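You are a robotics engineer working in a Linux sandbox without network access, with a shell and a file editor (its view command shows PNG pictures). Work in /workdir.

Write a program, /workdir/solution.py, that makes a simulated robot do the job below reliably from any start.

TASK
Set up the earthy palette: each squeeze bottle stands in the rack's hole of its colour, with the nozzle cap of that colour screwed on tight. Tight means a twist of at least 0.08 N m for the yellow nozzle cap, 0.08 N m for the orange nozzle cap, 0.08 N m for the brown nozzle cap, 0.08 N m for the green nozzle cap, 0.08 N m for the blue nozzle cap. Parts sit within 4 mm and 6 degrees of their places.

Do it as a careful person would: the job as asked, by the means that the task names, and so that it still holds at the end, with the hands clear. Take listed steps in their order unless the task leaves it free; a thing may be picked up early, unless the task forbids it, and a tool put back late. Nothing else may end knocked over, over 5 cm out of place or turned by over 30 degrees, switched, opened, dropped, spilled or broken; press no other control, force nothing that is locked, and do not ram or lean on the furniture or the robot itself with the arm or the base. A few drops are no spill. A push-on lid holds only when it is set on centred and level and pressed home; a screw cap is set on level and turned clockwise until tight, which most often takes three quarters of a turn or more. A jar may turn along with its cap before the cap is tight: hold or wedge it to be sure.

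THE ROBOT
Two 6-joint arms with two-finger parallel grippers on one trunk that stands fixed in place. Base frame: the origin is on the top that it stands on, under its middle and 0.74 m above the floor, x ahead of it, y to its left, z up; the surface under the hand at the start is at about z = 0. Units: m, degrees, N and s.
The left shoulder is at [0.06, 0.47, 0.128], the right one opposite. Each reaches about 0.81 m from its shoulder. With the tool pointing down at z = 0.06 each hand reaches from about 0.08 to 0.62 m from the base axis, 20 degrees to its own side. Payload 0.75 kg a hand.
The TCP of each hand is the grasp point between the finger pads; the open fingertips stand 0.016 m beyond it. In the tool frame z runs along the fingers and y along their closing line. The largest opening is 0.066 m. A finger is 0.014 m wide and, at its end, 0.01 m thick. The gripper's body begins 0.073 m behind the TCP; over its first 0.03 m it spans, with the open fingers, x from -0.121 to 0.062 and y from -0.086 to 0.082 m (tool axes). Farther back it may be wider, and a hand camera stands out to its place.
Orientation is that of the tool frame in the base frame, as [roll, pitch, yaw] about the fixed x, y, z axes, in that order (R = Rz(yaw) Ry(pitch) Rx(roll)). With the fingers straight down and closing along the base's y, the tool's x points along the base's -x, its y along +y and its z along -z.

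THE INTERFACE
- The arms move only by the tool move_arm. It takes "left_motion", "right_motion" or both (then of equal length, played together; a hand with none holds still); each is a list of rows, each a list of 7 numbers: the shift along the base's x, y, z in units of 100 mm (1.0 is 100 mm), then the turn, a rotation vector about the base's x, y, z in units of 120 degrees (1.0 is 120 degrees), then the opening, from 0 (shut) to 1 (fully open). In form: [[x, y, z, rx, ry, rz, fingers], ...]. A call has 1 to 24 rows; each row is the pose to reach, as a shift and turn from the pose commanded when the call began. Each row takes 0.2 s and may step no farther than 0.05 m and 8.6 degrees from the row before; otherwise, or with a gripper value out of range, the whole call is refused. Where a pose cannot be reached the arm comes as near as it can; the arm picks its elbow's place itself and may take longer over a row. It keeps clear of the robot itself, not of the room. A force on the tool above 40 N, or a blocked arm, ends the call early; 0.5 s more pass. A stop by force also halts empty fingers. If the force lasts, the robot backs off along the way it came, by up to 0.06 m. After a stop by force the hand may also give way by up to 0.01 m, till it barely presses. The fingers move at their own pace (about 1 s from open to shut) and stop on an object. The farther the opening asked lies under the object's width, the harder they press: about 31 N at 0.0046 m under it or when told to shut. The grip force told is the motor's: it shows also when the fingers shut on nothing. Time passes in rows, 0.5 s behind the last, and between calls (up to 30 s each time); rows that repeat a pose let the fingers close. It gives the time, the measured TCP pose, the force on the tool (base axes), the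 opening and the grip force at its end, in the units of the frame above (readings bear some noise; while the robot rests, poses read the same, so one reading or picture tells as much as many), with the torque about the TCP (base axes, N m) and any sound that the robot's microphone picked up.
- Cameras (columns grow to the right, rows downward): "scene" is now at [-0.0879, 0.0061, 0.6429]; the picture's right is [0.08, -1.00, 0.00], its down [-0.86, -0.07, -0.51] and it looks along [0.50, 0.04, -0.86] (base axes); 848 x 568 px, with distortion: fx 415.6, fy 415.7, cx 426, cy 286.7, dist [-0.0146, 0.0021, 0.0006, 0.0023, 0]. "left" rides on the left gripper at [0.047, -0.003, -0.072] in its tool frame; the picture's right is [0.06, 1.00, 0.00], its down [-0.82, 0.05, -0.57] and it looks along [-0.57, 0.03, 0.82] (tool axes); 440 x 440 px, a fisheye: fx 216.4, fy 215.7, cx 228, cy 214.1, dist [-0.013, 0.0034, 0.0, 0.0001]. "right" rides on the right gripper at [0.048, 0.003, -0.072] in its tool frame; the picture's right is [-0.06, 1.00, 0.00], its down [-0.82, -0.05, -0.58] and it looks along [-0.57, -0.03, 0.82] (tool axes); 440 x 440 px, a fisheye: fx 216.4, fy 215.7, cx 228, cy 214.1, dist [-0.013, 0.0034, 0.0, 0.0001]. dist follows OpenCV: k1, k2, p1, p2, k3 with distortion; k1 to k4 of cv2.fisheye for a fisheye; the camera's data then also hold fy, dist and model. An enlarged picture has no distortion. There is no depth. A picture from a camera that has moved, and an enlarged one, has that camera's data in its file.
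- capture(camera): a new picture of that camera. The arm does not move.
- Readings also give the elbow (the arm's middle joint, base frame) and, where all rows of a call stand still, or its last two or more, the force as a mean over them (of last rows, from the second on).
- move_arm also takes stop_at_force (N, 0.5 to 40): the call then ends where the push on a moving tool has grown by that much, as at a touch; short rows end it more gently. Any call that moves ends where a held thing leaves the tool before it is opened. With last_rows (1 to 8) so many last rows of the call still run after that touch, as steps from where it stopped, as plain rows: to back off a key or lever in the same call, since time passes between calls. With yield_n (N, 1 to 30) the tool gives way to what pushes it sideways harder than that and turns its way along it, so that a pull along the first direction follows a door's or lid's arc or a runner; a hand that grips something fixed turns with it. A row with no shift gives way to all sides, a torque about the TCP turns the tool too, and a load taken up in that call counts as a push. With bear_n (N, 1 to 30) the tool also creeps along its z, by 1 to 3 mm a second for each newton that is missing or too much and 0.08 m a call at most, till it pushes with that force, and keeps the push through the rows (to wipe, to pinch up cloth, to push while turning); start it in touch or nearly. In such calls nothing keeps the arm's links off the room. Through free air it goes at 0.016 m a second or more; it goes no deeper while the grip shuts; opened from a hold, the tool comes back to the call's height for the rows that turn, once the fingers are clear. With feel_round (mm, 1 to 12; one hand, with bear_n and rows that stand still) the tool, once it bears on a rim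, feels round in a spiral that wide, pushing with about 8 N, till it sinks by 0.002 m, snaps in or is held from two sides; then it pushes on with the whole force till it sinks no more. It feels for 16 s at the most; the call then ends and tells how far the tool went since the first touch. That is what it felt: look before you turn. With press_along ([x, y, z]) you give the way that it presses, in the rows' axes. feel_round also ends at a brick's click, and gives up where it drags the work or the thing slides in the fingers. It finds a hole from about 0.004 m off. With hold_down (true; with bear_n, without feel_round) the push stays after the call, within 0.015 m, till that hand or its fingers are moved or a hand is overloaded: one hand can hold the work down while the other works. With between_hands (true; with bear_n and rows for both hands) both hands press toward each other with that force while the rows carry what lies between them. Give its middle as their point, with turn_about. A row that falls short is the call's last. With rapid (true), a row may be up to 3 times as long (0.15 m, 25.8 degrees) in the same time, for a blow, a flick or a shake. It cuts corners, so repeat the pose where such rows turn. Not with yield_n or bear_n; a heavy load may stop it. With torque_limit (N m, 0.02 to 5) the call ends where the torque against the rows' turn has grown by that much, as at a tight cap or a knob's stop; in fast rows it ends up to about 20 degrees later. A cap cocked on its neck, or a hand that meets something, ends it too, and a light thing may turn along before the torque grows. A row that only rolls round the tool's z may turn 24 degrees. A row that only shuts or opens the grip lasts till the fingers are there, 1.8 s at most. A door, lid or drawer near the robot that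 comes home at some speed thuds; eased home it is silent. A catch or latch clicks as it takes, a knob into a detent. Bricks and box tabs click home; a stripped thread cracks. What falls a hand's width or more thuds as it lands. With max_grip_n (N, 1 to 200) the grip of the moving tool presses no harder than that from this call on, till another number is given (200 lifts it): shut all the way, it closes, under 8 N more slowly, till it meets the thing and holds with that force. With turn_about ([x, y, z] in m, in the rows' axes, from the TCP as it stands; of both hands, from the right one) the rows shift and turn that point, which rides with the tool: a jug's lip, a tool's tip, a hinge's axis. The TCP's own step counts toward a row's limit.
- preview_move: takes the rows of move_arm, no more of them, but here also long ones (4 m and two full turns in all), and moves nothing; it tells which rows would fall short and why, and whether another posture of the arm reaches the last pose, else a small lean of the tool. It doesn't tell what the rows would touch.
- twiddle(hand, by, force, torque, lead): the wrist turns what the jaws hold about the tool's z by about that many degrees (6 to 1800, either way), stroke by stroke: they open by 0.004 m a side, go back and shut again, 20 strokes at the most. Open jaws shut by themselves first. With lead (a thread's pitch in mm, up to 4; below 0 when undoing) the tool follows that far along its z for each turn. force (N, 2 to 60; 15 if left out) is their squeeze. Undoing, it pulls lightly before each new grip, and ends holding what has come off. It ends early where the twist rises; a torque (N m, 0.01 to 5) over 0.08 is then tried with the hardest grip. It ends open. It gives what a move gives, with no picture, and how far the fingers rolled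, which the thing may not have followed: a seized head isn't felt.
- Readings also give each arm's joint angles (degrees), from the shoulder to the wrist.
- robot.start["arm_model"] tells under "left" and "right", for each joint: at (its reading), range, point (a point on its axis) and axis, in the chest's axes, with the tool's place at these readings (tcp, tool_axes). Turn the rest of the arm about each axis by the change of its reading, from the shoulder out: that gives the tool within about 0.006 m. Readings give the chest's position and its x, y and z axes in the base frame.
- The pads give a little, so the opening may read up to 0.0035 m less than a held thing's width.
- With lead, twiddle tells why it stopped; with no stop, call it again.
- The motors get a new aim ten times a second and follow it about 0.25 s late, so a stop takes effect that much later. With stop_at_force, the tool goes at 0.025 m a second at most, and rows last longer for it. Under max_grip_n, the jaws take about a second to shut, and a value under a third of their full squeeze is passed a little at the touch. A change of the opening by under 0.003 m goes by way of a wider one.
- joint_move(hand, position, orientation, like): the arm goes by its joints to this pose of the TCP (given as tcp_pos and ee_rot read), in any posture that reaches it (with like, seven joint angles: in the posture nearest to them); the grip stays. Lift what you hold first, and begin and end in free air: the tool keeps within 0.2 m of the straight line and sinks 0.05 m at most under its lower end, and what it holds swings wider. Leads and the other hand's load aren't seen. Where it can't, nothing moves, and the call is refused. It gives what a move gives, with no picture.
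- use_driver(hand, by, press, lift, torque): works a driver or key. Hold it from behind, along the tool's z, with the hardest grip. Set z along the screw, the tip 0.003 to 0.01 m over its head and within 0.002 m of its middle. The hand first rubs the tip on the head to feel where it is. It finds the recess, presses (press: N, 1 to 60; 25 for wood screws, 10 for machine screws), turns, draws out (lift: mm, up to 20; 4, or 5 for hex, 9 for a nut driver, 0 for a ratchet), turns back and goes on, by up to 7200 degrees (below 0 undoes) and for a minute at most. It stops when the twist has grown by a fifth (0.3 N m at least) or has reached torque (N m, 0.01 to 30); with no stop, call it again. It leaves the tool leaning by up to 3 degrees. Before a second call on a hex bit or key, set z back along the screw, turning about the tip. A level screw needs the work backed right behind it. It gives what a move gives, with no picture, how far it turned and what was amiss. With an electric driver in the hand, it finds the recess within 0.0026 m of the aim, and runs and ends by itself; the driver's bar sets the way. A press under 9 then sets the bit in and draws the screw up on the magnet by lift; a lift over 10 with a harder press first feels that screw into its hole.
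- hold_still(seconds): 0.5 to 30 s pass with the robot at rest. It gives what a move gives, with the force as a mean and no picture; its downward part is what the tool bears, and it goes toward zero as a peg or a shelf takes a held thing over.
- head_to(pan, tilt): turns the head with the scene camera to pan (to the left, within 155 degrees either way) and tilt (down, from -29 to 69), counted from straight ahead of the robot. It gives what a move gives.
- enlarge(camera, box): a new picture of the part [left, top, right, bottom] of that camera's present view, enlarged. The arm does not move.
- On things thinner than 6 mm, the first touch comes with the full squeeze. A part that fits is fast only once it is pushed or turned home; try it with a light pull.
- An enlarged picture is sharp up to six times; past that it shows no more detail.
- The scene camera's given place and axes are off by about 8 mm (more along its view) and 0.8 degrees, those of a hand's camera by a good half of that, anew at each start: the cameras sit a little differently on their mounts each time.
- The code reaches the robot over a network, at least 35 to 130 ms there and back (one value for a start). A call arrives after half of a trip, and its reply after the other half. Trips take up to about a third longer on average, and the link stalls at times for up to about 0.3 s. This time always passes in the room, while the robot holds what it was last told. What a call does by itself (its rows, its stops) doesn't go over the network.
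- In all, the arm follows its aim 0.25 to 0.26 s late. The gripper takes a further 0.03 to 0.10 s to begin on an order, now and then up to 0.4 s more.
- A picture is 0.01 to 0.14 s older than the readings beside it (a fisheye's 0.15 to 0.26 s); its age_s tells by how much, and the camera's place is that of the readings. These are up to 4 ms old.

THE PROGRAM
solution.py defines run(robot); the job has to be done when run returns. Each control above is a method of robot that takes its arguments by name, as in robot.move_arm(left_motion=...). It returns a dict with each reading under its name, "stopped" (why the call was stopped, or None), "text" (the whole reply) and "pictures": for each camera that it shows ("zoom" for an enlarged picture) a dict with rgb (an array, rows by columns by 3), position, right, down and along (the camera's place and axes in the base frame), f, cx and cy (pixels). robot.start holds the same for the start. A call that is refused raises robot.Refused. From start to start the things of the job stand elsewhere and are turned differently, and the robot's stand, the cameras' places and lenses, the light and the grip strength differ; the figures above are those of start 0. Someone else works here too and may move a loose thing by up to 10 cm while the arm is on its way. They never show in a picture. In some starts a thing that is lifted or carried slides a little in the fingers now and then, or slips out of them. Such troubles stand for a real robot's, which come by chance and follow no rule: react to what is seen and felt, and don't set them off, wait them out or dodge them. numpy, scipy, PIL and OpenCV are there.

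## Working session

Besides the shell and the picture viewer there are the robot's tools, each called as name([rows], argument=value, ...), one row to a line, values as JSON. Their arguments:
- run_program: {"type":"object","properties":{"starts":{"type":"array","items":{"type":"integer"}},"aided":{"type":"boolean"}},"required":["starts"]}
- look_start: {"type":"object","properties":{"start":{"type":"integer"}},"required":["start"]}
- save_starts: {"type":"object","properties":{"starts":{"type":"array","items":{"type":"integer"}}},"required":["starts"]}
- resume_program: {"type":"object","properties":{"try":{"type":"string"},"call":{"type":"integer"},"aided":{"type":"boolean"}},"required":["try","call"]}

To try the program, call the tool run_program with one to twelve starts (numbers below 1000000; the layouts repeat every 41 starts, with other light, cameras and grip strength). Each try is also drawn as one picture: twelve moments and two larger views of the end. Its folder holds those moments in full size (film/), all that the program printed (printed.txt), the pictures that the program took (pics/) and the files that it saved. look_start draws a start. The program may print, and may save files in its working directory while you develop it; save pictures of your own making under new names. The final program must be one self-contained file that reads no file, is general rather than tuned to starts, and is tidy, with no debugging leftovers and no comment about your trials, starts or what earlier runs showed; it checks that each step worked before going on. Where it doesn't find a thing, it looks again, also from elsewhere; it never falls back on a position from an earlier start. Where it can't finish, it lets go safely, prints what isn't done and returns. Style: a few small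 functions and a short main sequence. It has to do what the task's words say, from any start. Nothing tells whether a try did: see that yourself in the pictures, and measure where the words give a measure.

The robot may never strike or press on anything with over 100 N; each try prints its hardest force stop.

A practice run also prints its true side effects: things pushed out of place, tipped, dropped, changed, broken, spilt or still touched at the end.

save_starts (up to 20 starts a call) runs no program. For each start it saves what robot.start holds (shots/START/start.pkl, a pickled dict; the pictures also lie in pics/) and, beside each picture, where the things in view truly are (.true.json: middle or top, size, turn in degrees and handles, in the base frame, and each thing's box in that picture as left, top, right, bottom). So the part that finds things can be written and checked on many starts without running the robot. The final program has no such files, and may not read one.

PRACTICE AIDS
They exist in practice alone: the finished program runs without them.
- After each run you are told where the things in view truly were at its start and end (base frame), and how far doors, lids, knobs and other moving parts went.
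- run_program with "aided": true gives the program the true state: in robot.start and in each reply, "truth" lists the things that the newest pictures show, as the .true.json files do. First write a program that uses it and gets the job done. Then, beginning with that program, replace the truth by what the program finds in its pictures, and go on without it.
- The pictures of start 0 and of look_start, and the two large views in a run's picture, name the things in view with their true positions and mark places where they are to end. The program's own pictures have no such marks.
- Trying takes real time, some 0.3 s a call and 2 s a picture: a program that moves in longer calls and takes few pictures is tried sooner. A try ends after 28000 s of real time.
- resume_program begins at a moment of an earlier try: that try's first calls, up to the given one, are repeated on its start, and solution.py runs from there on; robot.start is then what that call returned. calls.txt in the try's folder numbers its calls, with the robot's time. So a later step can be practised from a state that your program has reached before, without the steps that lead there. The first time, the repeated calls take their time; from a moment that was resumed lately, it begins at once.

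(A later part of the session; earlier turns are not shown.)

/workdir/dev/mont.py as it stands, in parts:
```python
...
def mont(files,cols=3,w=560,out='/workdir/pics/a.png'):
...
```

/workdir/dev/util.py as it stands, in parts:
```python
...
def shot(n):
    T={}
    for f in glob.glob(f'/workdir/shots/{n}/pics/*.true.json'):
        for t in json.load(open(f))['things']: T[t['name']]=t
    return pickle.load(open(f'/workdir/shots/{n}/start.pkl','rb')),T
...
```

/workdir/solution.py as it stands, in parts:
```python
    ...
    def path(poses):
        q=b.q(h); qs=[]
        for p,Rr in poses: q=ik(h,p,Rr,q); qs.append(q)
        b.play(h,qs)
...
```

```bash
cd /workdir && cat dev/p2.py dev/p3.py
```

```text
# ---------------------------------------------------------------- pictures and edges

# Log ratios (red to green, green to blue), against grey: the five COLOURS, then grey things and wood.
TINTS = (((0.19, 0.7), (0.22, 1.0), (0.27, 1.4)), ((0.52, 0.5), (0.62, 0.75), (0.72, 1.15)),
         ((0.22, 0.08), (0.33, 0.22), (0.38, 0.42)), ((-0.2, 0.4), (-0.42, 0.62)), ((-0.12, -0.3), (-0.33, -0.52)),
         ((0, 0), (0.05, 0.1)), ((0.13, 0.28), (0.17, 0.4)))
GREY, WOOD = 5, 6


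class View:
    """A picture together with the pose and lens of its camera."""

    def __init__(self, picture, grey=(1, 1, 1)):
        self.rgb, self.grey = np.asarray(picture["rgb"], np.float32), np.float32(grey)
        self.tones = np.log(self.rgb + 10)
        self.pose = shift(*picture["position"])
        self.pose[:3, :3] = Rotation.from_matrix(np.array([picture[k] for k in ("right", "down", "along")]).T).as_matrix()
        self.focal = np.array([picture["f"], picture.get("fy", picture["f"])])
        self.centre = np.array([picture["cx"], picture["cy"]])
        self.size = np.array(self.rgb.shape[1::-1])
        self.fisheye, self.lens = picture.get("model") == "fisheye", picture.get("dist", np.zeros(4))
        self.blockers = np.zeros((0, 4))

    def project(self, points, pose=None):
        local = carry(inv(self.pose if pose is None else pose), points)
        flat = local[..., :2] / np.maximum(local[..., 2:], 1e-3)
        square = (flat ** 2).sum(-1, keepdims=True)
        if self.fisheye:
            angle = np.arctan(np.sqrt(square))
            flat = unit(flat) * angle * np.polyval([*self.lens[::-1], 1], angle ** 2)
        else:
            skew = np.array([self.lens[3], self.lens[2]])
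            flat = flat * (np.polyval([self.lens[1], self.lens[0], 1], square) + 2 * (flat @ skew)[..., None]) + square * skew
        return flat * self.focal + self.centre

    @cached_property
    def paints(self):
        """For each pixel, the index in TINTS of the nearest colour."""
        tones = np.log(cv2.GaussianBlur(self.rgb, None, 0.6) * self.grey.mean() / self.grey + 6)
        warm, sallow = tones[..., 0] - tones[..., 1], tones[..., 1] - tones[..., 2]
        return np.argmin([np.min([4 * (warm - u) ** 2 + (sallow - v) ** 2 for u, v in tints], 0) for tints in TINTS], 0)

    def shows(self, index):
        return (self.paints == index).astype(np.float32)

    def sees(self, points):
        """Whether points lie in the picture and behind none of the blocking balls."""
        pixels, rays, balls = self.project(points), points - place(self.pose), self.blockers[:, :3] - place(self.pose)
        along = np.clip(unit(rays) @ balls.T, 0, norm(rays, axis=1)[:, None])
        hidden = norm(along[..., None] * unit(rays)[:, None] - balls, axis=-1) < self.blockers[:, 3] + 0.003
        lit = not self.fisheye or norm(pixels - self.centre, axis=1) < 0.48 * self.size[0]
        return ((pixels > 4) & (pixels < self.size - 5)).all(1) & ~hidden.any(1) & lit


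def sample(image, pixels):
    """Image values at a 2-D array of pixel positions."""
    return cv2.remap(image, pixels.astype(np.float32), None, cv2.INTER_LINEAR, borderMode=cv2.BORDER_REPLICATE)


def find_edges(view, image, outline, reach):
    """The strongest edge across each outline point: its pixel, its normal and whether there is one."""
    pixels = view.project(outline[:, :3])
    along = unit(view.project(outline[:, :3] + 1e-4 * outline[:, 3:]) - pixels)
    across, steps = along[:, ::-1] * [1, -1], np.arange(-reach - 1.5, reach + 1.6, 0.5)
    lines = pixels[:, None] + steps[:, None] * across[:, None]
    profile = sum(sample(image, lines + side * along[:, None]) for side in (-1, 0, 1)) / 3
    slope, steps = norm(profile[:, 4:] - profile[:, :-4], axis=-1), steps[2:-2]
    best = np.clip((slope * np.exp(-0.5 * (steps / reach) ** 2)).argmax(1), 1, len(steps) - 2)
    before, peak, after = (slope[np.arange(len(best)), best + k] for k in (-1, 0, 1))
    offset = steps[best] + 0.5 * np.clip((before - after) / (2 * (before - 2 * peak + after) - 1e-6), -1, 1)
    return pixels + offset[:, None] * across, across, (peak > 0.08) & (peak >= before) & (peak >= after)


Fit = namedtuple("Fit", "pose share points pixels normals")


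def fit_outline(view, outline_of, pose, spread, reaches, axes=None, image=None):
    """Move a pose until its outline lies on the picture's edges.

    outline_of(eye) gives points and tangents in the thing's own frame; spread is how far the pose may
    be off, along and about the given axes. The fit's share is the part of the outline that is matched.
    """
    axes = pose if axes is None else axes
    start, step = inv(axes) @ pose, np.zeros(6)
    for reach in reaches:
        outline = outline_of(place(inv(pose) @ view.pose))
        outline = outline[view.sees(carry(pose, outline[:, :3]))]
        if len(outline) < 20:
            return Fit(pose, 0.0, *np.zeros((3, 0, 3)))
        seen = np.c_[carry(pose, outline[:, :3]), outline[:, 3:] @ pose[:3, :3].T]
        pixels, normals, found = find_edges(view, view.tones if image is None else image, seen, reach)
        points, pixels, normals = outline[found, :3], pixels[found], normals[found]

        def misses(trial):
            return ((view.project(carry(axes @ nudge(trial * spread) @ start, points)) - pixels) * normals).sum(1)

        scale = max(reach / 4, 0.5)
        step = least_squares(lambda trial: np.r_[np.arcsinh(3 * misses(trial) / scale) / 3, trial], step, max_nfev=15).x
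        pose = axes @ nudge(step * spread) @ start
    good = np.abs(misses(step)) < reach / 2
    return Fit(pose, good.sum() / len(outline), points[good], pixels[good], normals[good])


def rectangle(width, depth, x=0.0, y=0.0, pitch=0.008):
    """Points and tangents round a rectangle."""
    rows = [(x + t, y + side * depth / 2, 0, 1, 0, 0) for side in (-1, 1) for t in np.arange(pitch / 2, width, pitch) - width / 2]
    rows += [(x + side * width / 2, y + t, 0, 0, 1, 0) for side in (-1, 1) for t in np.arange(pitch / 2, depth, pitch) - depth / 2]
    return np.array(rows)


def circle(radius, x=0.0, y=0.0, z=0.0, count=24):
    angle = np.arange(count) * 2 * np.pi / count
    cos, sin = np.cos(angle), np.sin(angle)
    return np.c_[x + radius * cos, y + radius * sin, z + 0 * cos, -sin, cos, 0 * cos]


RACK_OUTLINE = np.vstack([rectangle(*RACK[:2])] + [circle(HOLE_RADIUS, x, HOLE_Y) for x in HOLES_X]
                         + [rectangle(0.046, 0.018, x, LABEL_Y, 0.006) for x in HOLES_X])
BOARD_OUTLINE = rectangle(*BOARD[:2], pitch=0.01)
LEAFLET_OUTLINE = rectangle(*LEAFLET, y=LEAFLET[1] / 2)


def flatten(view, image, plane, half, cell):
    """The image as it lies on a plane, in a square about the plane's origin."""
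    ticks = cell * np.arange(-round(half / cell), round(half / cell) + 1)
    x, y = np.meshgrid(ticks, ticks)
    return sample(image, view.project(carry(plane, np.stack([x, y, 0 * x], -1))))


def search_plane(view, outline, plane, reach, yaws, cell=0.003):
    """The pose within a plane at which a flat outline lies best along the picture's edges."""
    half = round(norm(outline[:, :2], axis=1).max() / cell) + 1
    flat = cv2.GaussianBlur(flatten(view, view.tones, plane, reach + half * cell, cell), None, 0.7)
    down, right = np.gradient(flat, axis=(0, 1))
    doubled = ((right + 1j * down) ** 2).sum(-1) / ((right ** 2 + down ** 2).sum(-1) + 0.004)
    field = cv2.GaussianBlur(np.dstack([doubled.real, doubled.imag]).astype(np.float32), None, 0.8)
    results = []
    for yaw in yaws:
        spots = np.round(carry(turn(Z, yaw), outline[:, :3]) / cell).astype(int) + half
        angles = 2 * np.radians(heading(outline[:, 3:]) + yaw + 90)
        template = np.zeros((2 * half + 1, 2 * half + 1, 2), np.float32)
        template[spots[:, 1], spots[:, 0]] = np.c_[np.cos(angles), np.sin(angles)]
        scores = cv2.matchTemplate(field, template, cv2.TM_CCORR)
        _, score, _, spot = cv2.minMaxLoc(scores)
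        results.append((score, yaw, *((np.array(spot) - len(scores) // 2) * cell)))
    _, yaw, x, y = max(results)
    return plane @ shift(x, y) @ turn(Z, yaw)


FREE = np.array([0.02, 0.02, 0.02, 4, 4, 4])
FLAT = np.array([0.02, 0.02, 1e-5, 1e-3, 1e-3, 4])


def find_flat(view, outline, plane, reach, yaws, spread):
    guess = search_plane(view, outline, plane, reach, yaws)
    return fit_outline(view, lambda eye: outline, guess, spread, (6, 4, 2, 1.5))


# ---------------------------------------------------------------- bottles and caps in pictures

def round_outline(shape, eye):
    """The rims and flanks of a bottle or cap that show as edges from a point of view."""
    heights, radii = np.transpose([(0, 0), *shape.profile, (shape.profile[-1][0], 0)])
    rise, flare = np.diff(heights), np.diff(radii)
    rows = [circle(shape.bore[1], z=shape.bore[0], count=40)] if abs(eye[2] - shape.bore[0]) > 0.4 * norm(eye[:2]) else []
    for corner in range(1, len(radii) - 1):
        rim = circle(radii[corner], z=heights[corner], count=int(4000 * radii[corner]))
        below, above = (rise[face] * (unit(rim[:, :2]) @ eye[:2] - radii[face]) > flare[face] * (eye[2] - heights[face])
                        for face in (corner - 1, corner))
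        rows.append(rim[(below != above) | (below & (corner == shape.painted < len(shape.profile)))])
    for face in np.flatnonzero(rise):
        cos = (radii[face] + flare[face] / rise[face] * (eye[2] - heights[face])) / norm(eye[:2])
        for angle in np.radians(heading(eye)) + np.arccos(cos) * np.array([-1, 1]) if abs(cos) < 1 else ():
            start = np.array([radii[face] * np.cos(angle), radii[face] * np.sin(angle), heights[face]])
            line = np.array([flare[face] * np.cos(angle), flare[face] * np.sin(angle), rise[face]])
            parts = np.linspace(0, 1, int(norm(line) / 0.0015) + 2)[1:-1, None]
            rows.append(np.c_[start + parts * line, unit(line) + 0 * parts])
    rows = np.vstack(rows)
    rays = rows[:, None, :3] + np.arange(0.002, 0.1, 0.002)[:, None] * unit(eye - rows[:, None, :3])
    inside = norm(rays[..., :2], axis=-1) < np.interp(rays[..., 2], heights[1:-1], radii[1:-1], 0, 0) - 0.0002
    return rows[~inside.any(1)]


def resting(shape, point, yaw, lean):
    """The pose of a thing that leans towards a heading and touches the level of a point with its middle above it."""
    heights, radii = np.transpose(shape.profile)
    angle = np.radians(lean)[..., None]
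    height = (radii * np.abs(np.sin(angle)) - (heights - shape.length / 2) * np.cos(angle)).max(-1)
    return shift(*np.moveaxis(point, -1, 0)) @ shift(z=height) @ turn(Z, yaw) @ turn(Y, lean) @ shift(z=-shape.length / 2)


def middle_of(shape, pose):
    return place(pose @ shift(z=shape.length / 2))


def evidence_for(view, colour):
    """For each pixel: positive for the colour, negative for the background, zero for what may stand in front."""
    return view.shows(COLOURS.index(colour)) - 0.6 * (view.shows(GREY) + view.shows(WOOD))


def match_colour(view, thing, poses, reach, cell=0.001):
    """Slide the painted silhouette of each pose across the line of sight to where it covers most of the colour.

    Gives, best first, (area covered, share of the silhouette, pose moved there).
    """
    middle = middle_of(thing.shape, poses[0])
    ray = place(view.pose) - middle
    plane = shift(*middle) @ turn(Z, heading(ray)) @ turn(Y, np.degrees(np.arccos(unit(ray)[2])))
    rims = np.array([circle(radius, z=height)[:, :3] for height, radius in thing.shape.profile[:thing.shape.painted]])
    rims = carry((inv(plane) @ poses)[:, None], rims)
    rims = rims[..., :2] / np.maximum(1 - rims[..., 2:] / norm(ray), 0.3) / cell
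    half = int(np.abs(rims).max()) + 2
    flat, results = flatten(view, evidence_for(view, thing.colour), plane, reach + half * cell, cell), []
    for pose, rings in zip(poses, np.int32((rims + half) * 16)):
        mask = np.zeros((2 * half + 1, 2 * half + 1), np.float32)
        for lower, upper in zip(rings, rings[1:]):
            cv2.fillConvexPoly(mask, cv2.convexHull(np.vstack([lower, upper])), 1, shift=4)
        scores = cv2.matchTemplate(flat, mask, cv2.TM_CCORR)
        _, score, _, spot = cv2.minMaxLoc(scores)
        slide = plane[:3, :2] @ (np.array(spot) - len(scores) // 2) * cell
        results.append((score * cell ** 2, score / mask.sum(), shift(*slide) @ pose))
    return sorted(results, key=lambda result: -result[0])


def fit_thing(view, thing, pose, spread, axes=np.eye(4)):
    """Refine the pose of a bottle or cap on its edges; spread is given along and about the axes, at its middle."""
    middle = middle_of(thing.shape, pose)
    millimetre = view.focal[0] / norm(middle - place(view.pose)) / 1000
    paint = cv2.GaussianBlur(view.shows(COLOURS.index(thing.colour)), None, 0.8)
    axes = shift(*(middle - place(axes))) @ axes
    for image, reaches in ((np.dstack([view.tones, paint]), (3, 2)), (view.tones, (1.2, 0.8))):
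        fit = fit_outline(view, lambda eye: round_outline(thing.shape, eye), pose, np.array(spread),
                          [max(reach * millimetre, 1.5) for reach in reaches], axes, image)
        pose = fit.pose
    return fit


def slid_to_height(shape, pose, eye, height):
    """The pose moved along the line of sight until its middle is at a height."""
    ray = middle_of(shape, pose) - eye
    return shift(*(ray * ((height - eye[2]) / ray[2] - 1))) @ pose
```

```bash
cd /workdir && cat dev/p4.py dev/build.py dev/util.py dev/mont.py solution.py
```

```text
# ---------------------------------------------------------------- arms

ROW_LIMITS = np.array([0.05, 8.6])
WIDEST = 0.066
STIFFNESS = np.array([43, 265, 227, 10, 37, 10]) * np.pi / 180  # of the joints, N m for each degree


def parked(side):
    return joints_for(side, hand_pose(np.array([0.38, 0.42 * SIDES[side], 0.26]), -9 * SIDES[side]))


def spaced(points, lengths, steps):
    """Points along a polyline at the given distances from its start."""
    distances = np.r_[0, np.cumsum(lengths + 1e-9)]
    return np.stack([np.interp(steps, distances, column) for column in points.T], -1)


class Arm:
    """One arm: what is commanded, where it truly is, and what it holds."""

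    def __init__(self, robot, side):
        self.robot, self.side = robot, side
        self.offset, self.mount, self.grey = np.zeros(6), np.eye(4), np.ones(3)  # found by calibration
        self.opening, self.held, self.hold = WIDEST, None, None
        self.anchor()

    def note(self, reply):
        tool = shift(*reply[self.side + "_tcp_pos"])
        tool[:3, :3] = Rotation.from_euler("xyz", reply[self.side + "_ee_rot"], degrees=True).as_matrix()
        self.reading, self.width = joints_for(self.side, tool), reply[self.side + "_grip_width"]
        self.twist = reply[self.side + "_ft_torque"] @ -tool[:3, 2]

    @property
    def joints(self):
        return self.reading + self.offset

    @property
    def tool(self):
        return tool_at(self.side, self.joints)

    def anchor(self):
        """Command the parking pose absolutely, so that later relative commands are known exactly."""
        self.command, self.lag = parked(self.side) - self.offset, np.zeros(6)
        tool = tool_at(self.side, self.command)
        angles = Rotation.from_matrix(tool[:3, :3]).as_euler("xyz", degrees=True)
        self.note(self.robot.joint_move(hand=self.side, position=place(tool).tolist(), orientation=angles.tolist()))

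    def send(self, commands):
        """Play joint commands, one to a row."""
        for part in np.array_split(commands, -(-len(commands) // 24)):
            steps = step_between(tool_at(self.side, self.command), tool_at(self.side, part))
            rows = np.c_[steps * np.repeat([10, 1 / 120], 3), np.full(len(part), self.opening / WIDEST)]
            reply = self.robot.move_arm(**{self.side + "_motion": rows.tolist()})
            self.note(reply)
            self.command = part[-1]
            if reply["stopped"]:
                self.command, self.lag = self.reading, np.zeros(6)
                raise Setback(f"the {self.side} arm was stopped: {reply['stopped']}")

    def follow(self, waypoints, speed):
        """Move through true joint angles, leading each joint by its friction; speed is a share of the top speed."""
        route = np.vstack([self.joints, waypoints])
        lengths = np.abs(np.diff(route, axis=0)).max(1)
        route = spaced(route, lengths, np.linspace(0, lengths.sum(), int(2 * lengths.sum()) + 8))
        bias, commands = self.command - self.joints - self.lag, [self.command]
        for previous, joints in zip(route, route[1:]):
            self.lag = np.clip(self.lag + (joints - previous) / 0.15 * FRICTION, -FRICTION, FRICTION)
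            commands.append(joints + bias + self.lag)
        self.glide(np.array(commands), speed)

    def glide(self, commands, speed):
        """Play a path of joint commands at an even pace, easing into its end."""
        tools = tool_at(self.side, commands)
        lengths = (norm(step_between(tools[:-1], tools[1:]).reshape(-1, 2, 3), axis=-1) / ROW_LIMITS).max(1)
        paces = np.cumsum([1] * int(lengths.sum() / speed + 0.7) + [0.4])
        self.send(spaced(commands, lengths, lengths.sum() * paces / paces[-1]))

    def line(self, tool, speed):
        """Move the tool straight to a pose."""
        start = self.tool
        step = step_between(start, tool)
        tools = [shift(*place(start)) @ nudge(step * part) @ shift(*-place(start)) @ start for part in np.linspace(0.2, 1, 5)]
        route = joints_for(self.side, np.array(tools))
        if not np.all(np.abs(np.diff(np.vstack([self.joints, route]), axis=0)) < 40):
            raise Setback(f"the {self.side} arm cannot move straight to its goal")
        self.follow(route, speed)

    def settle(self, tool, tolerance, tries=3):
        """Correct the tool's place until it is within a tolerance of a pose."""
        for _ in range(tries):
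            if norm(place(tool) - place(self.tool)) > tolerance:
                self.line(tool, 0.3)

    def spin(self, angle):
        """Turn the wrist's twist joint alone."""
        self.lag[5] = np.sign(angle) * FRICTION[5]
        self.send(self.command + np.outer(np.linspace(0, angle, int(abs(angle) / 22) + 2)[1:], np.eye(6)[5]))

    def grip(self, opening):
        self.opening = opening
        self.send(self.command[None])

    def camera_pose(self, raw, reading, offset, mount):
        return tool_at(self.side, reading + offset) @ inv(tool_at(self.side, reading)) @ raw @ mount

    def look(self):
        """A picture of the hand's camera, taken at rest, with the camera's true pose."""
        time.sleep(0.3)
        reply = self.robot.capture(camera=self.side)
        self.note(reply)
        view = View(reply["pictures"][self.side], self.grey)
        view.raw, view.reading = view.pose, self.reading
        view.pose = self.camera_pose(view.raw, self.reading, self.offset, self.mount)
        view.blockers = moved_balls(self.tool, hand_balls(self.width)[FINGERS])
        return view


import glob
open('/workdir/dev/main.py','w').write(''.join(open(f).read() for f in sorted(glob.glob('/workdir/dev/p[0-9].py'))).rstrip()+'\n')
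import json,glob,pickle,time,cv2,numpy as np
from main import *
from mont import mont
np.set_printoptions(precision=2,suppress=True,linewidth=200)
def shot(n):
    T={}
    for f in glob.glob(f'/workdir/shots/{n}/pics/*.true.json'):
        for t in json.load(open(f))['things']: T[t['name']]=t
    return pickle.load(open(f'/workdir/shots/{n}/start.pkl','rb')),T
def loadpic(f):
    p=json.load(open(f+'.json')); p['rgb']=cv2.imread(f+'.png')[...,::-1].copy(); return p
def draw(v,*pts,z=1,gamma=1):
    im=cv2.resize((255*(v.rgb[...,::-1]/255)**gamma).astype(np.uint8),None,fx=z,fy=z,interpolation=cv2.INTER_CUBIC)
    for P,c in zip(pts,[(255,255,0),(255,0,255),(0,255,0),(0,0,255)]*9):
        for q in (v.project(P[:,:3]) if P.shape[1]>2 else P):
            if np.isfinite(q).all() and abs(q).max()<5000: cv2.circle(im,(int(round((q[0]+.5)*z-.5)),int(round((q[1]+.5)*z-.5))),1,c,-1)
    return im
def true_top(t): return shift(*t['centre'][:2],t['centre'][2]+t['size'][2]/2)@turn(Z,t['yaw'])
import sys,glob,cv2,numpy as np
def mont(files,cols=3,w=560,out='/workdir/pics/a.png'):
    ims=[]
    for f in files:
        im=cv2.imread(f) if isinstance(f,str) else f
        h=int(w*.72); s=min(w/im.shape[1],h/im.shape[0]); im=cv2.resize(im,None,fx=s,fy=s,interpolation=cv2.INTER_AREA)
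        t=np.zeros((h,w,3),np.uint8); t[:min(h,im.shape[0]),:min(w,im.shape[1])]=im[:h,:w]
        if isinstance(f,str): cv2.putText(t,f.split('/')[-1][:-4],(4,16),0,.5,(255,255,0),1)
        ims.append(t)
    while len(ims)%cols: ims.append(0*ims[0])
    cv2.imwrite(out,np.vstack([np.hstack(ims[i:i+cols]) for i in range(0,len(ims),cols)]))
if __name__=='__main__':
    d=sorted(glob.glob('/workdir/runs/*'+(sys.argv[1] if len(sys.argv)>1 else '')))[-1]
    fs=[f for f in sorted(glob.glob(d+'/pics/*.png')) if '/000_' not in f]
    if len(sys.argv)>3: fs=[f for f in fs if int(sys.argv[2])<=int(f.split('/')[-1].split('_')[0])<=int(sys.argv[3])]
    mont(fs[:12],3 if len(fs)<=9 else 4,480 if len(fs)<=9 else 400)
import sys,time; sys.path.insert(0,'/workdir/dev')
from exp1 import *
def run(robot):
    t0=time.time()
    b,top,R=setup(robot,20); h='right'
    def rel(n,t): return (np.array(b.truth(n)['centre'])-t)*1000
    def neck(): return np.array(b.truth(B)['centre'])+[0,0,.051]
    def path(poses):
        q=b.q(h); qs=[]
        for p,Rr in poses: q=ik(h,p,Rr,q); qs.append(q)
        b.play(h,qs)
    a=0
    for meth in 'abababcacbcc':
        a+=2.4; off=np.array([np.cos(a),np.sin(a),0])*.002
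        d=np.array(b.truth(C)['centre'])-b.pose(h)[0]; foot=d-[0,0,.023]
        H=neck(); T=H+off
        if meth=='c':
            ax=R[:,0]; low=np.cross(ax,[0,0,1.]); tl=lambda k: Rot.from_rotvec(ax*np.radians(10)*k).as_matrix()
            P=lambda k,z:(T+low*.0015*k+[0,0,z]-tl(k)@foot,tl(k)@R)
            b.go(h,*P(1,.010)); b.fine(h,*P(1,.007),n=2); r0=rel(C,H)
            path([P(1,.003),P(1,0),P(1,-.002),P(1,-.003),P(.7,-.003),P(.4,-.004),P(.15,-.005),P(0,-.006),P(0,-.008)])
        else:
            b.go(h,T-foot+[0,0,.010],R); b.fine(h,T-foot+[0,0,.005],R,n=2); r0=rel(C,H)
            if meth=='b':
                path([(T-foot+[0,0,z],R) for z in (.002,0,-.002)]+[(T-foot+[.0025*min(1,i/8)*np.cos(i*.8),.0025*min(1,i/8)*np.sin(i*.8),-.003-i*.0001],rz(np.radians(-6*i))@R) for i in range(1,19)]+[(T-foot+[0,0,-.007],rz(np.radians(-108))@R)])
            else:
                b.r=robot.move_arm(right_motion=[[0,0,0,0,0,0,0]]*2,bear_n=4,feel_round=4); log(b.r['stopped'],b.r['text'][:330].replace('\n','|'))
        r=rel(C,neck()); log('CAP',meth,r0,r,'OK' if r[2]<20.5 else 'miss',b.truth(C)['tilt'],b.truth(B)['tilt'],'bottle moved',(neck()-H)*1000,b.r[h+'_contact_force'],b.r['clock'])
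        if r[2]<20.5:
            z=b.pose(h)[1][:,2]
            b.r=robot.move_arm(right_motion=[[0,0,-.05,0,0,0,0],[0,0,-.1,0,0,0,0]]+[[0,0,-.1,*map(float,-z*i/15),0] for i in range(1,7 if meth!='b' else 18)])
        b.r=robot.move_arm(right_motion=[[0,0,.1*i,0,0,0,0] for i in (1,2,3,4,5)]); log('   lifted',b.truth(C)['centre'],b.truth(B)['centre'],b.truth(C)['tilt'])
        if b.truth(B)['centre'][2]>.076: log('bottle came along'); break
        q=ik(h,neck()-foot+[0,0,.02],R,b.q(h)); c=q-b.off[h]+sag(h,q); p,Rc=fk(h,c)
        b.r=robot.joint_move(hand=h,position=p.tolist(),orientation=Rot.from_matrix(Rc).as_euler('xyz',degrees=True).tolist()); b.cmd[h]=c; b.lag[h]=np.clip(q-b.q(h),-BAND,BAND)
    log('real',time.time()-t0)
```

```bash
cd /workdir && cat dev/t1.py dev/t2.py dev/t3.py dev/t4.py dev/t5.py; cat dev/an5.py; cat dev/mo3.py dev/exp1.py
```

```text
from util import *
ims=[]
for n in range(30):
    st,T=shot(n); v=View(st['pictures']['scene']); t0=time.time()
    r=find_flat(v,RACK_OUTLINE,shift(.3,0,.048),.28,np.arange(0,360,2.5),FREE)
    t1=time.time()-t0
    tr=true_top(T['paint bottle rack'])
    b=find_flat(v,BOARD_OUTLINE,shift(.3,0,.014)@turn(Z,-90),.15,np.arange(-8,8.1,1),FREE)
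    print(n,'%.1f'%t1,'%.2f'%r.share,step_between(tr,r.pose)*[1e3,1e3,1e3,1,1,1],'%.2f'%b.share,step_between(true_top(T['bottle work board']),b.pose)*[1e3,1e3,1e3,1,1,1] if 'bottle work board' in T else '')
from util import *
import main
st,T=shot(14); d='/workdir/runs/019_start14/pics/'
v=View(loadpic(d+'017_scene')); r=find_flat(v,RACK_OUTLINE,shift(.3,0,.048),.28,np.arange(0,360,2.5),FREE)
C=true_top(T['paint bottle rack'])@inv(r.pose); v.pose=C@v.pose
lf=T['palette leaflet']; print(lf)
def ray(v,uv): 
    s=least_squares(lambda a:v.project(carry(v.pose,np.array([[a[0],a[1],1.]])))[0]-uv,[0,0]).x; return v.pose[:3,:3]@[*s,1]
cv2.imwrite('/workdir/pics/b.png',cv2.resize(v.rgb[60:290,310:620,::-1].astype(np.uint8),None,fx=3,fy=3))
for L,lean in ((.297,26),(.28,20),(.275,15)):
    o=rectangle(.42,L,y=L/2); P=shift(lf['centre'][0]-.0965,lf['centre'][1],0)@turn(Z,-90)@turn(X,90-lean)
    f=fit_outline(v,lambda e:o,P,np.array([.01,.01,.001,5,.01,2]),(8,6,4,2,1.5),axes=shift(*place(P))@turn(Z,-90)); print(L,f.share,place(f.pose),90-tilt_of(f.pose),carry(f.pose,np.array([[0,L,0]]))*1000)
def lying(t): 
    return shift(*t['centre'])
ims=[]
for name,pic,shape,yaw,tilt in (('yellow squeeze bottle','019',BOTTLE,90,90),('blue squeeze bottle','019',BOTTLE,90,90),('orange squeeze bottle','019',BOTTLE,0,0),('blue nozzle cap','018',CAP,-90,90),('green nozzle cap','018',CAP,-100,113),('brown nozzle cap','018',CAP,-75,113)):
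    v=View(loadpic(d+pic+'_zoom')); v.pose=C@v.pose; t=T[name]
    best=max((fit_outline(v,lambda e:round_outline(shape,e),shift(*t['centre'])@turn(Z,yaw+dy)@turn(Y,tilt)@shift(z=-shape.length/2),np.array([.003,.003,.002,3,3,10]),(12,8,5,3,2,2),axes=shift(*t['centre'])) for dy in (-10,0,10)),key=lambda f:f.share)
    c=place(best.pose@shift(z=shape.length/2)); print(name,best.share,(c-t['centre'])*1000,tilt_of(best.pose),heading(best.pose[:3,2]),t['yaw'])
    im=draw(v,carry(best.pose,round_outline(shape,place(inv(best.pose)@v.pose))[:,:3]),z=3,gamma=.7); u=(v.project(c[None])[0]*3).astype(int); w=560 if shape is BOTTLE else 300
    ims.append(im[max(0,u[1]-int(w*.72)):u[1]+int(w*.72),max(0,u[0]-w):u[0]+w])
mont(ims,3,560)
from util import *
COL=['yellow','orange','brown','green','blue']
def sil(v,shape,pose):
    m=np.zeros(v.rgb.shape[:2],np.uint8); pr=shape.profile[1:-1]
    if shape is BOTTLE: pr=pr[:4]
    rings=[v.project(carry(pose,circle(r,z=h)[:,:3])) for h,r in pr]
    for a,b in zip(rings,rings[1:]): cv2.fillConvexPoly(m,cv2.convexHull((np.vstack([a,b])*16).astype(np.int32)),1,shift=4)
    return m
D=[]
for n in range(30):
    st,T=shot(n); v=View(st['pictures']['scene']); tr=true_top(T['paint bottle rack'])
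    r=find_flat(v,RACK_OUTLINE,tr,.05,[0],FREE); v.pose=tr@inv(r.pose)@v.pose
    bd=true_top(T['bottle work board']) if 'bottle work board' in T else None
    if bd is None: continue
    x,y=grid(np.linspace(-.35,.35,60),np.linspace(-.14,.14,30)); b=sample(v.rgb,v.project(carry(bd,np.c_[x,y,0*x]))[None])[0]; grey=np.median(b,0)
    x,y=grid(np.linspace(.05,.55,50),np.linspace(-.5,.5,60)); P=np.c_[x,y,0*x]; l=carry(inv(bd),P); k=((abs(l[:,0])>.39)|(abs(l[:,1])>.18))
    w=sample(v.rgb,v.project(P[k])[None])[0]
    d={'grey':grey,'board':b,'table':w}
    for k,t in T.items():
        if ('squeeze' in k or 'nozzle' in k) and t['tilt']==0:
            s=BOTTLE if 'squeeze' in k else CAP; m=cv2.erode(sil(v,s,shift(*t['centre'])@shift(z=-s.length/2)),np.ones((3,3)))
            d[k]=v.rgb[m>0]
    D.append(d); print(n,grey,np.median(w,0),*[np.median(d[c+' nozzle cap'],0).astype(int) for c in COL if c+' nozzle cap' in d]) if n<12 else 0
pickle.dump(D,open('cols.pkl','wb'))
im=np.full((900,1600,3),255,np.uint8)
C={'board':(128,128,128),'table':(200,200,0),'yellow':(0,200,220),'orange':(0,110,255),'brown':(20,40,90),'green':(0,160,0),'blue':(255,0,0)}
for key in C:
  for d in D:
    for k,p in d.items():
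        if k.split()[0]==key:
            p=p[np.random.permutation(len(p))[:150]]; L=np.log(p+6)-np.log(d['grey']+6); u=L[:,0]-L[:,1]; w=L[:,1]-L[:,2]
            for a,b,c in zip(u,w,L.max(1)):
                cv2.circle(im,(int(350+a*350),int(600-b*330)),1,C[key],-1); cv2.circle(im,(int(1100+(a+b)*230),int(350-c*250)),1,C[key],-1)
cv2.line(im,(350,0),(350,900),0);cv2.line(im,(0,600),(800,600),0)
cv2.imwrite('/workdir/pics/a.png',im)
from util import *
import sys
TINTS={'yellow':[(.19,.7),(.22,1.0),(.27,1.4)],'orange':[(.52,.5),(.62,.75),(.72,1.15)],'brown':[(.22,.08),(.33,.22),(.38,.42)],'green':[(-.2,.4),(-.42,.62)],'blue':[(-.1,-.25),(-.33,-.52)],'plain':[(0,0),(.06,.12),(.13,.28),(.17,.4)]}
C={'plain':(128,128,128),'yellow':(0,220,240),'orange':(0,110,255),'brown':(20,40,90),'green':(0,160,0),'blue':(255,0,0)}
def cls(v,grey):
    L=np.log(cv2.GaussianBlur(v.rgb,None,.7)+6)-np.log(grey+6); f=np.dstack([L[...,0]-L[...,1],L[...,1]-L[...,2]])
    d=np.array([np.min([norm((f-p)*[2,1],axis=-1) for p in ps],0) for ps in TINTS.values()])
    return np.array([C[k] for k in TINTS],np.uint8)[d.argmin(0)]
ims=[]
d='/workdir/runs/019_start14/pics/'
for f,ref,box in ((d+'017_scene',d+'017_scene',(500,560,340,380)),(d+'018_zoom',d+'017_scene',(500,560,340,380)),(d+'003_zoom',d+'002_right',(180,240,220,280)),('/workdir/runs/018_start15/pics/062_right','/workdir/runs/018_start15/pics/062_right',(150,220,30,70)),('/workdir/runs/018_start15/pics/063_zoom','/workdir/runs/018_start15/pics/000_scene',(300,500,345,365)),(d+'008_zoom',d+'007_left',(120,160,90,160))):
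    v=View(loadpic(f)); g=np.median(View(loadpic(ref)).rgb[box[2]:box[3],box[0]:box[1]].reshape(-1,3),0); print(g)
    ims+=[v.rgb[...,::-1].astype(np.uint8),cls(v,g)]
mont(ims,4,400)
from util import *
for n in list(range(0,30,2)):
    st,T=shot(n); v=View(st['pictures']['scene']); tr=true_top(T['paint bottle rack'])
    r=find_flat(v,RACK_OUTLINE,tr,.05,[0],FREE); v.pose=tr@inv(r.pose)@v.pose
    b=find_flat(v,BOARD_OUTLINE,shift(.3,0,.014)@turn(Z,-90),.15,np.arange(-8,8.1,1),FLAT)
    x,y=grid(np.linspace(-.35,.35,60),np.linspace(-.14,.14,30)); v.grey=np.median(sample(v.rgb,v.project(carry(b.pose,np.c_[x,y,0*x]))[None])[0],0)
    w=flatten(v,v.shows(WOOD),np.eye(4),1,.005); t=np.arange(-200,201)*.005
    back=t[w[(abs(t)<.5)].mean(0)>.15].max(); side=t[w[:,(t>.15)&(t<.55)].mean(1)>.3]
    pl=b.pose@shift(y=.18,z=-.014)@turn(X,90-LEAFLET_LEAN)
    l=search_plane(v,LEAFLET_OUTLINE,pl,.17,np.arange(-2,2.1,1))
    c=np.array(T.get('bottle work board',{'centre':place(b.pose)})['centre'])
    print(n,'%.2f'%b.share,(place(b.pose)-c)*1000,'walls',back,side.min(),side.max(),'rel',np.array([back-c[0],side.min()-c[1],side.max()-c[1]])*1000,(place(l)-T['palette leaflet']['centre'])*1000 if 'palette leaflet' in T else '')
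cv2.imwrite('/workdir/pics/a.png',np.hstack([flatten(v,v.rgb,np.eye(4),1,.005)[...,::-1],np.dstack([w*255]*3)]))
import pickle,sys
from vis import *
from kin import *
np.set_printoptions(precision=2,suppress=True,linewidth=200)
def grav(h,q):
    p,R,ax,pts=chain(h,q); S,E,W=pts[0],pts[2],pts[3]
    ms=[(0.8,(S+E)/2,1),(0.7,(E+W)/2,2),(0.9,W+0.09*R[:,2]-0.01*R[:,0],5)]
    return np.array([sum(m*np.cross(c-pts[j],[0,0,-9.81])@ax[j] for m,c,k in ms if k>=j) for j in range(6)])
for st in (13,15):
  d=pickle.load(open(f'cal{st}.pkl','rb'))
  for flex in (0,1):
    def res(x,show=False):
        out=[]
        dR=rz(x[-1]); c=np.array([.3,0,.048])
        for k,h in enumerate(SIDE):
            y=x[k*18:k*18+18]; rr=[]
            for hh,q,p,R,p0,R0,pc,Rc,sc in d:
                if hh!=h or sc<150: continue
                pt,Rt=fk(h,q+y[:6]+flex*y[12:18]*grav(h,q))
                cp=pt+Rt@(R.T@(p0-p)+y[6:9]); cR=Rt@Rot.from_rotvec(y[9:12]).as_matrix()@R.T@R0
                pc=c+dR@(pc-c)+x[-4:-1]; Rc=dR@Rc
                e=Rot.from_matrix(Rc@cR.T).as_rotvec()
                rr.append(np.r_[(pc-cp+np.cross(e,c-pc))*1000,np.degrees(e)*4])
            out+=list(np.ravel(rr))+list(y[:6]/.04)+list(y[6:9]/.004)+list(y[9:12]/.008)+list(y[12:]/.02)
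            if show: print(st,h,'flex',flex,'dq',np.degrees(y[:6]),'cam',y[6:9]*1000,np.degrees(y[9:12]),'fl',np.degrees(y[12:]),'\n     rms',np.sqrt((np.array(rr)**2).mean(0))/[1,1,1,4,4,4])
        if show: print('  rack',x[-4:-1]*1000,np.degrees(x[-1]))
        return np.r_[out,x[-4:-1]/.005,x[-1]/.02]
    s=least_squares(res,np.zeros(40),x_scale=.01); res(s.x,True)
import numpy as np, pickle
from kin import *
LOG=open('log.txt','w')
np.set_printoptions(precision=2,suppress=True,linewidth=170)
def log(*a): print(*a,file=LOG,flush=True)
BAND=np.radians([0.13,1.05,0.45,0.18,0.25,0.15])
def tool(yaw,tilt=0,az=0):
    return rz(np.radians(az))@ry(-np.radians(tilt))@rz(-np.radians(az))@down(yaw)
def rv(R): return Rot.from_matrix(R).as_rotvec()
def sag(h,q):
    p,R,ax,pts=chain(h,q); S,E,W=pts[0],pts[2],pts[3]
    ms=[(0.8,(S+E)/2,1),(0.7,(E+W)/2,2),(0.9,W+0.09*R[:,2]-0.01*R[:,0],5)]
    G=np.array([sum(m*np.cross(c-pts[j],[0,0,-9.81])@ax[j] for m,c,k in ms if k>=j) for j in range(6)])
    return -np.radians(G*[0,.18,.1,.55,.55,2])
class Bot:
    def __init__(s,robot,st):
        s.robot=robot; s.r=robot.start
        x=pickle.load(open(f'/workdir/dev/x{st}.pkl','rb')); s.off={'left':x[:6],'right':x[18:24]}
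        s.open={h:1 if s.r[h+'_gripper_force']<3 else 0 for h in SIDE}; s.lag={h:np.zeros(6) for h in SIDE}; s.cmd={}
        for h in SIDE:
            p=[0.36,0.3*SIDE[h],0.26]; s.r=robot.joint_move(hand=h,position=p,orientation=[180,0,180]); s.cmd[h]=ik(h,np.array(p),down(0),joints(h,s.r))
    def q(s,h):
        q=joints(h,s.r); p,R=pose(h,s.r); p0,R0=fk(h,q); J=jac(h,q); W=np.array([1e4]*3+[1e3]*3)
        A=np.vstack([J*W[:,None],np.eye(6)*1e3]); return q+np.linalg.lstsq(A,np.r_[W*np.r_[p-p0,rv(R@R0.T)],np.zeros(6)],rcond=None)[0]+s.off[h]
    def pose(s,h): return fk(h,s.q(h))
    def play(s,h,qs,opening=None,**kw):
        if opening is not None: s.open[h]=opening
        for k in range(0,len(qs),24):
            q0=s.q(h); lag=s.lag[h]; p0,R0=fk(h,s.cmd[h]); rows=[]; bias=s.cmd[h]-q0-lag-sag(h,q0)
            for q in qs[k:k+24]:
                lag=np.clip(lag+np.clip((q-q0)/np.radians(.15),-2,2)*BAND,-BAND,BAND); q0=q
                cmd=q+lag+bias+sag(h,q); p,R=fk(h,cmd); rows.append([float(x) for x in (*((p-p0)*10),*(np.degrees(rv(R@R0.T))/120),s.open[h])])
            s.r=s.robot.move_arm(**{h+'_motion':rows},**kw); s.lag[h]=np.clip(q+lag-s.q(h),-BAND,BAND); s.cmd[h]=cmd
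            if s.r['stopped']: log('STOP',s.r['stopped']); s.sync(); return False
        return True
    def sync(s): s.lag={h:np.zeros(6) for h in SIDE}; s.cmd={h:s.q(h)-s.off[h] for h in SIDE}
    def raw(s,h,dq,n=1,**kw):
        p0,R0=fk(h,s.cmd[h]); rows=[]
        for i in range(1,n+1):
            p,R=fk(h,s.cmd[h]+dq*i/n); rows.append([float(x) for x in (*((p-p0)*10),*(np.degrees(rv(R@R0.T))/120),s.open[h])])
        s.r=s.robot.move_arm(**{h+'_motion':rows},**kw); s.cmd[h]=s.cmd[h]+dq
        if s.r['stopped']: log('STOP',s.r['stopped']); s.sync()
    def roll(s,h,d,**kw): s.raw(h,np.radians([0,0,0,0,0,d]),int(abs(d)/14)+1,**kw)
    def line(s,h,p,R,step=0.03,turn=6):
        q=s.q(h); p0,R0=fk(h,q); w=rv(R@R0.T)
        n=int(max(np.linalg.norm(p-p0)/step,np.degrees(np.linalg.norm(w))/turn))+1; qs=[]
        for i in range(1,n+1):
            q=ik(h,p0+(p-p0)*i/n,Rot.from_rotvec(w*i/n).as_matrix()@R0,q); qs.append(q)
        return qs
    def go(s,h,p,R,opening=None,step=0.022,**kw): return s.play(h,s.line(h,np.array(p,float),R,step),opening,**kw)
    def err(s,h,p,R):
        pm,Rm=s.pose(h); return np.r_[(p-pm)*1000,np.degrees(rv(R@Rm.T))]
    def fine(s,h,p,R,tol=.7,n=6,**kw):
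        es=[]
        for i in range(n):
            s.go(h,p,R,**kw); e=s.err(h,p,R); es.append(round(float(np.linalg.norm(e[:3])),1))
            if es[-1]<tol and np.linalg.norm(e[3:])<.5: break
        log('fine',es,e)
    def grip(s,h,o,**kw):
        s.open[h]=o; s.r=s.robot.move_arm(**{h+'_motion':[[0,0,0,0,0,0,o]]*2},**kw); log('grip',s.r[h+'_grip_width'],s.r[h+'_gripper_force'],s.r['stopped'])
    def truth(s,name): return [t for t in s.r['truth'] if t['name']==name][0]
    def show(s,h,*names):
        log('  ',s.r['clock'],s.pose(h)[0]*1000,s.r[h+'_contact_force'],s.r[h+'_ft_torque'],s.r[h+'_grip_width'],*[(n[:2]+n.split()[-1][0],t['centre'],t['tilt'],t['yaw']) for n in names for t in s.r['truth'] if t['name']==n])
    def text(s): log('|'.join(l for l in s.r['text'].split('\n') if not l.startswith(('left_','right_','chest','head','clock','left joints','right joints'))))
    def zoom(s,P,w=60):
        from vis import View
        c=s.robot.start['pictures']['scene'] if 'scene' in s.robot.start['pictures'] else s.robot.capture(camera='scene')['pictures']['scene']
        u,v=View(c).project(np.array(P)); s.robot.enlarge(camera='scene',box=[int(u-w*1.4),int(v-w),int(u+w*1.4),int(v+w)])
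from mo3 import *
B='brown squeeze bottle'; C='brown nozzle cap'; K='paint bottle rack'
def setup(robot,yaw=50):
    b=Bot(robot,15)
    h='left'; R=tool(-50)
    for i in range(2): c=np.array(b.truth(B)['centre']); b.go(h,c+[0,0,.09],R)
    b.go(h,c+[0,0,.012],R,step=.015); b.grip(h,0); b.go(h,c+[0,0,.065],R)
    rk=b.truth(K); hole=np.array(rk['centre'])+rz(np.radians(rk['yaw']))@[0,.007,.017]
    b.fine(h,hole+[0,0,.063+.008],R); d=np.array(b.truth(B)['centre'])-b.pose(h)[0]; hole[:2]-=d[:2]; b.fine(h,hole+[0,0,.063+.008],R)
    b.go(h,hole+[0,0,.063-.022],R,step=.004); b.show(h,B,K)
    b.grip(h,.85); b.go(h,hole+[0,0,.11],R); b.go(h,[0.33,0.3,0.22],R)
    h='right'; R=tool(yaw)
    for i in range(2): c=np.array(b.truth(C)['centre']); c[2]=.014; b.go(h,c+[0,0,.08],R)
    b.fine(h,c+[0,0,.018],R,step=.015); b.grip(h,0); b.show(h,C)
    b.go(h,c+[0,0,.14],R)
    top=np.array(b.truth(B)['centre'])+[0,0,.051]
    b.fine(h,top+[0,0,.018+.006],R); d=np.array(b.truth(C)['centre'])-b.pose(h)[0]; top[:2]-=d[:2]; b.fine(h,top+[0,0,.018+.006],R); b.show(h,C,B)
    return b,top,R
```

View /workdir/start0/pics/000_scene.png

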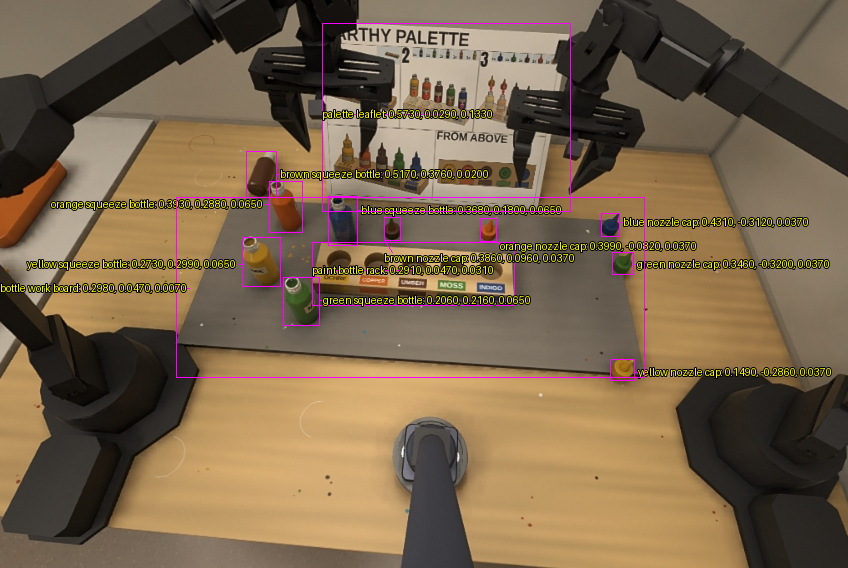

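```bash
cd /workdir && python - <<'E'
import sys; sys.path.insert(0,'dev')
from util import *
mont([f'/workdir/shots/{n}/pics/000_scene.png' for n in range(1,13)],3,600)
s,T=shot(14)
for k,t in T.items(): print(k,{a:b for a,b in t.items() if a!='name'})
E
```

```text
paint bottle rack {'centre': [0.34, 0.142, 0.031], 'size': [0.33, 0.082, 0.034], 'yaw': -75.0, 'tilt': 0, 'foot_top_z': [0.014, 0.048], 'box': [111, 95, 370, 192]}
yellow squeeze bottle {'centre': [0.398, 0.485, 0.02], 'size': [0.04, 0.04, 0.102], 'yaw': 179.0, 'tilt': 90, 'foot_top_z': [-0.008, 0.047], 'box': [386, 183, 426, 209]}
orange squeeze bottle {'centre': [0.315, 0.364, 0.065], 'size': [0.04, 0.04, 0.102], 'yaw': -173.0, 'tilt': 0, 'foot_top_z': [0.014, 0.116], 'box': [365, 129, 424, 175]}
brown squeeze bottle {'centre': [0.465, 0.192, 0.065], 'size': [0.04, 0.04, 0.102], 'yaw': -67.0, 'tilt': 0, 'foot_top_z': [0.014, 0.116], 'box': [251, 206, 285, 265]}
green squeeze bottle {'centre': [0.172, 0.196, 0.051], 'size': [0.04, 0.04, 0.102], 'yaw': -172.0, 'tilt': 0, 'foot_top_z': [0.0, 0.102], 'box': [264, -10, 337, 52]}
blue squeeze bottle {'centre': [0.27, 0.496, 0.02], 'size': [0.04, 0.04, 0.102], 'yaw': 1.0, 'tilt': 90, 'foot_top_z': [-0.004, 0.043], 'box': [405, 115, 450, 155]}
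yellow nozzle cap {'centre': [0.425, -0.067, 0.037], 'size': [0.028, 0.028, 0.046], 'yaw': 92.0, 'tilt': 0, 'foot_top_z': [0.014, 0.06], 'box': [97, 179, 119, 199]}
orange nozzle cap {'centre': [0.218, -0.06, 0.037], 'size': [0.028, 0.028, 0.046], 'yaw': -68.0, 'tilt': 0, 'foot_top_z': [0.014, 0.06], 'box': [79, 46, 118, 78]}
brown nozzle cap {'centre': [0.348, -0.382, 0.011], 'size': [0.028, 0.028, 0.046], 'yaw': 74.0, 'tilt': 113, 'foot_top_z': [-0.014, 0.035], 'box': [-1, 145, 13, 164]}
green nozzle cap {'centre': [0.412, -0.372, 0.011], 'size': [0.028, 0.028, 0.046], 'yaw': -164.0, 'tilt': 113, 'foot_top_z': [-0.017, 0.038], 'box': [9, 175, 22, 191]}
blue nozzle cap {'centre': [0.311, -0.371, 0.014], 'size': [0.028, 0.028, 0.046], 'yaw': -1.0, 'tilt': 90, 'foot_top_z': [-0.003, 0.031], 'box': [-3, 129, 15, 151]}
bottle work board {'centre': [0.359, 0.048, 0.007], 'size': [0.74, 0.31, 0.014], 'yaw': -90.0, 'tilt': 0, 'foot_top_z': [0.0, 0.014], 'box': [-13, 64, 429, 234]}
palette leaflet {'centre': [0.627, 0.048, 0.133], 'size': [0.42, 0.193, 0.265], 'yaw': -90.0, 'tilt': 0, 'foot_top_z': [0.0, 0.265], 'box': [56, 231, 315, 404]}
```

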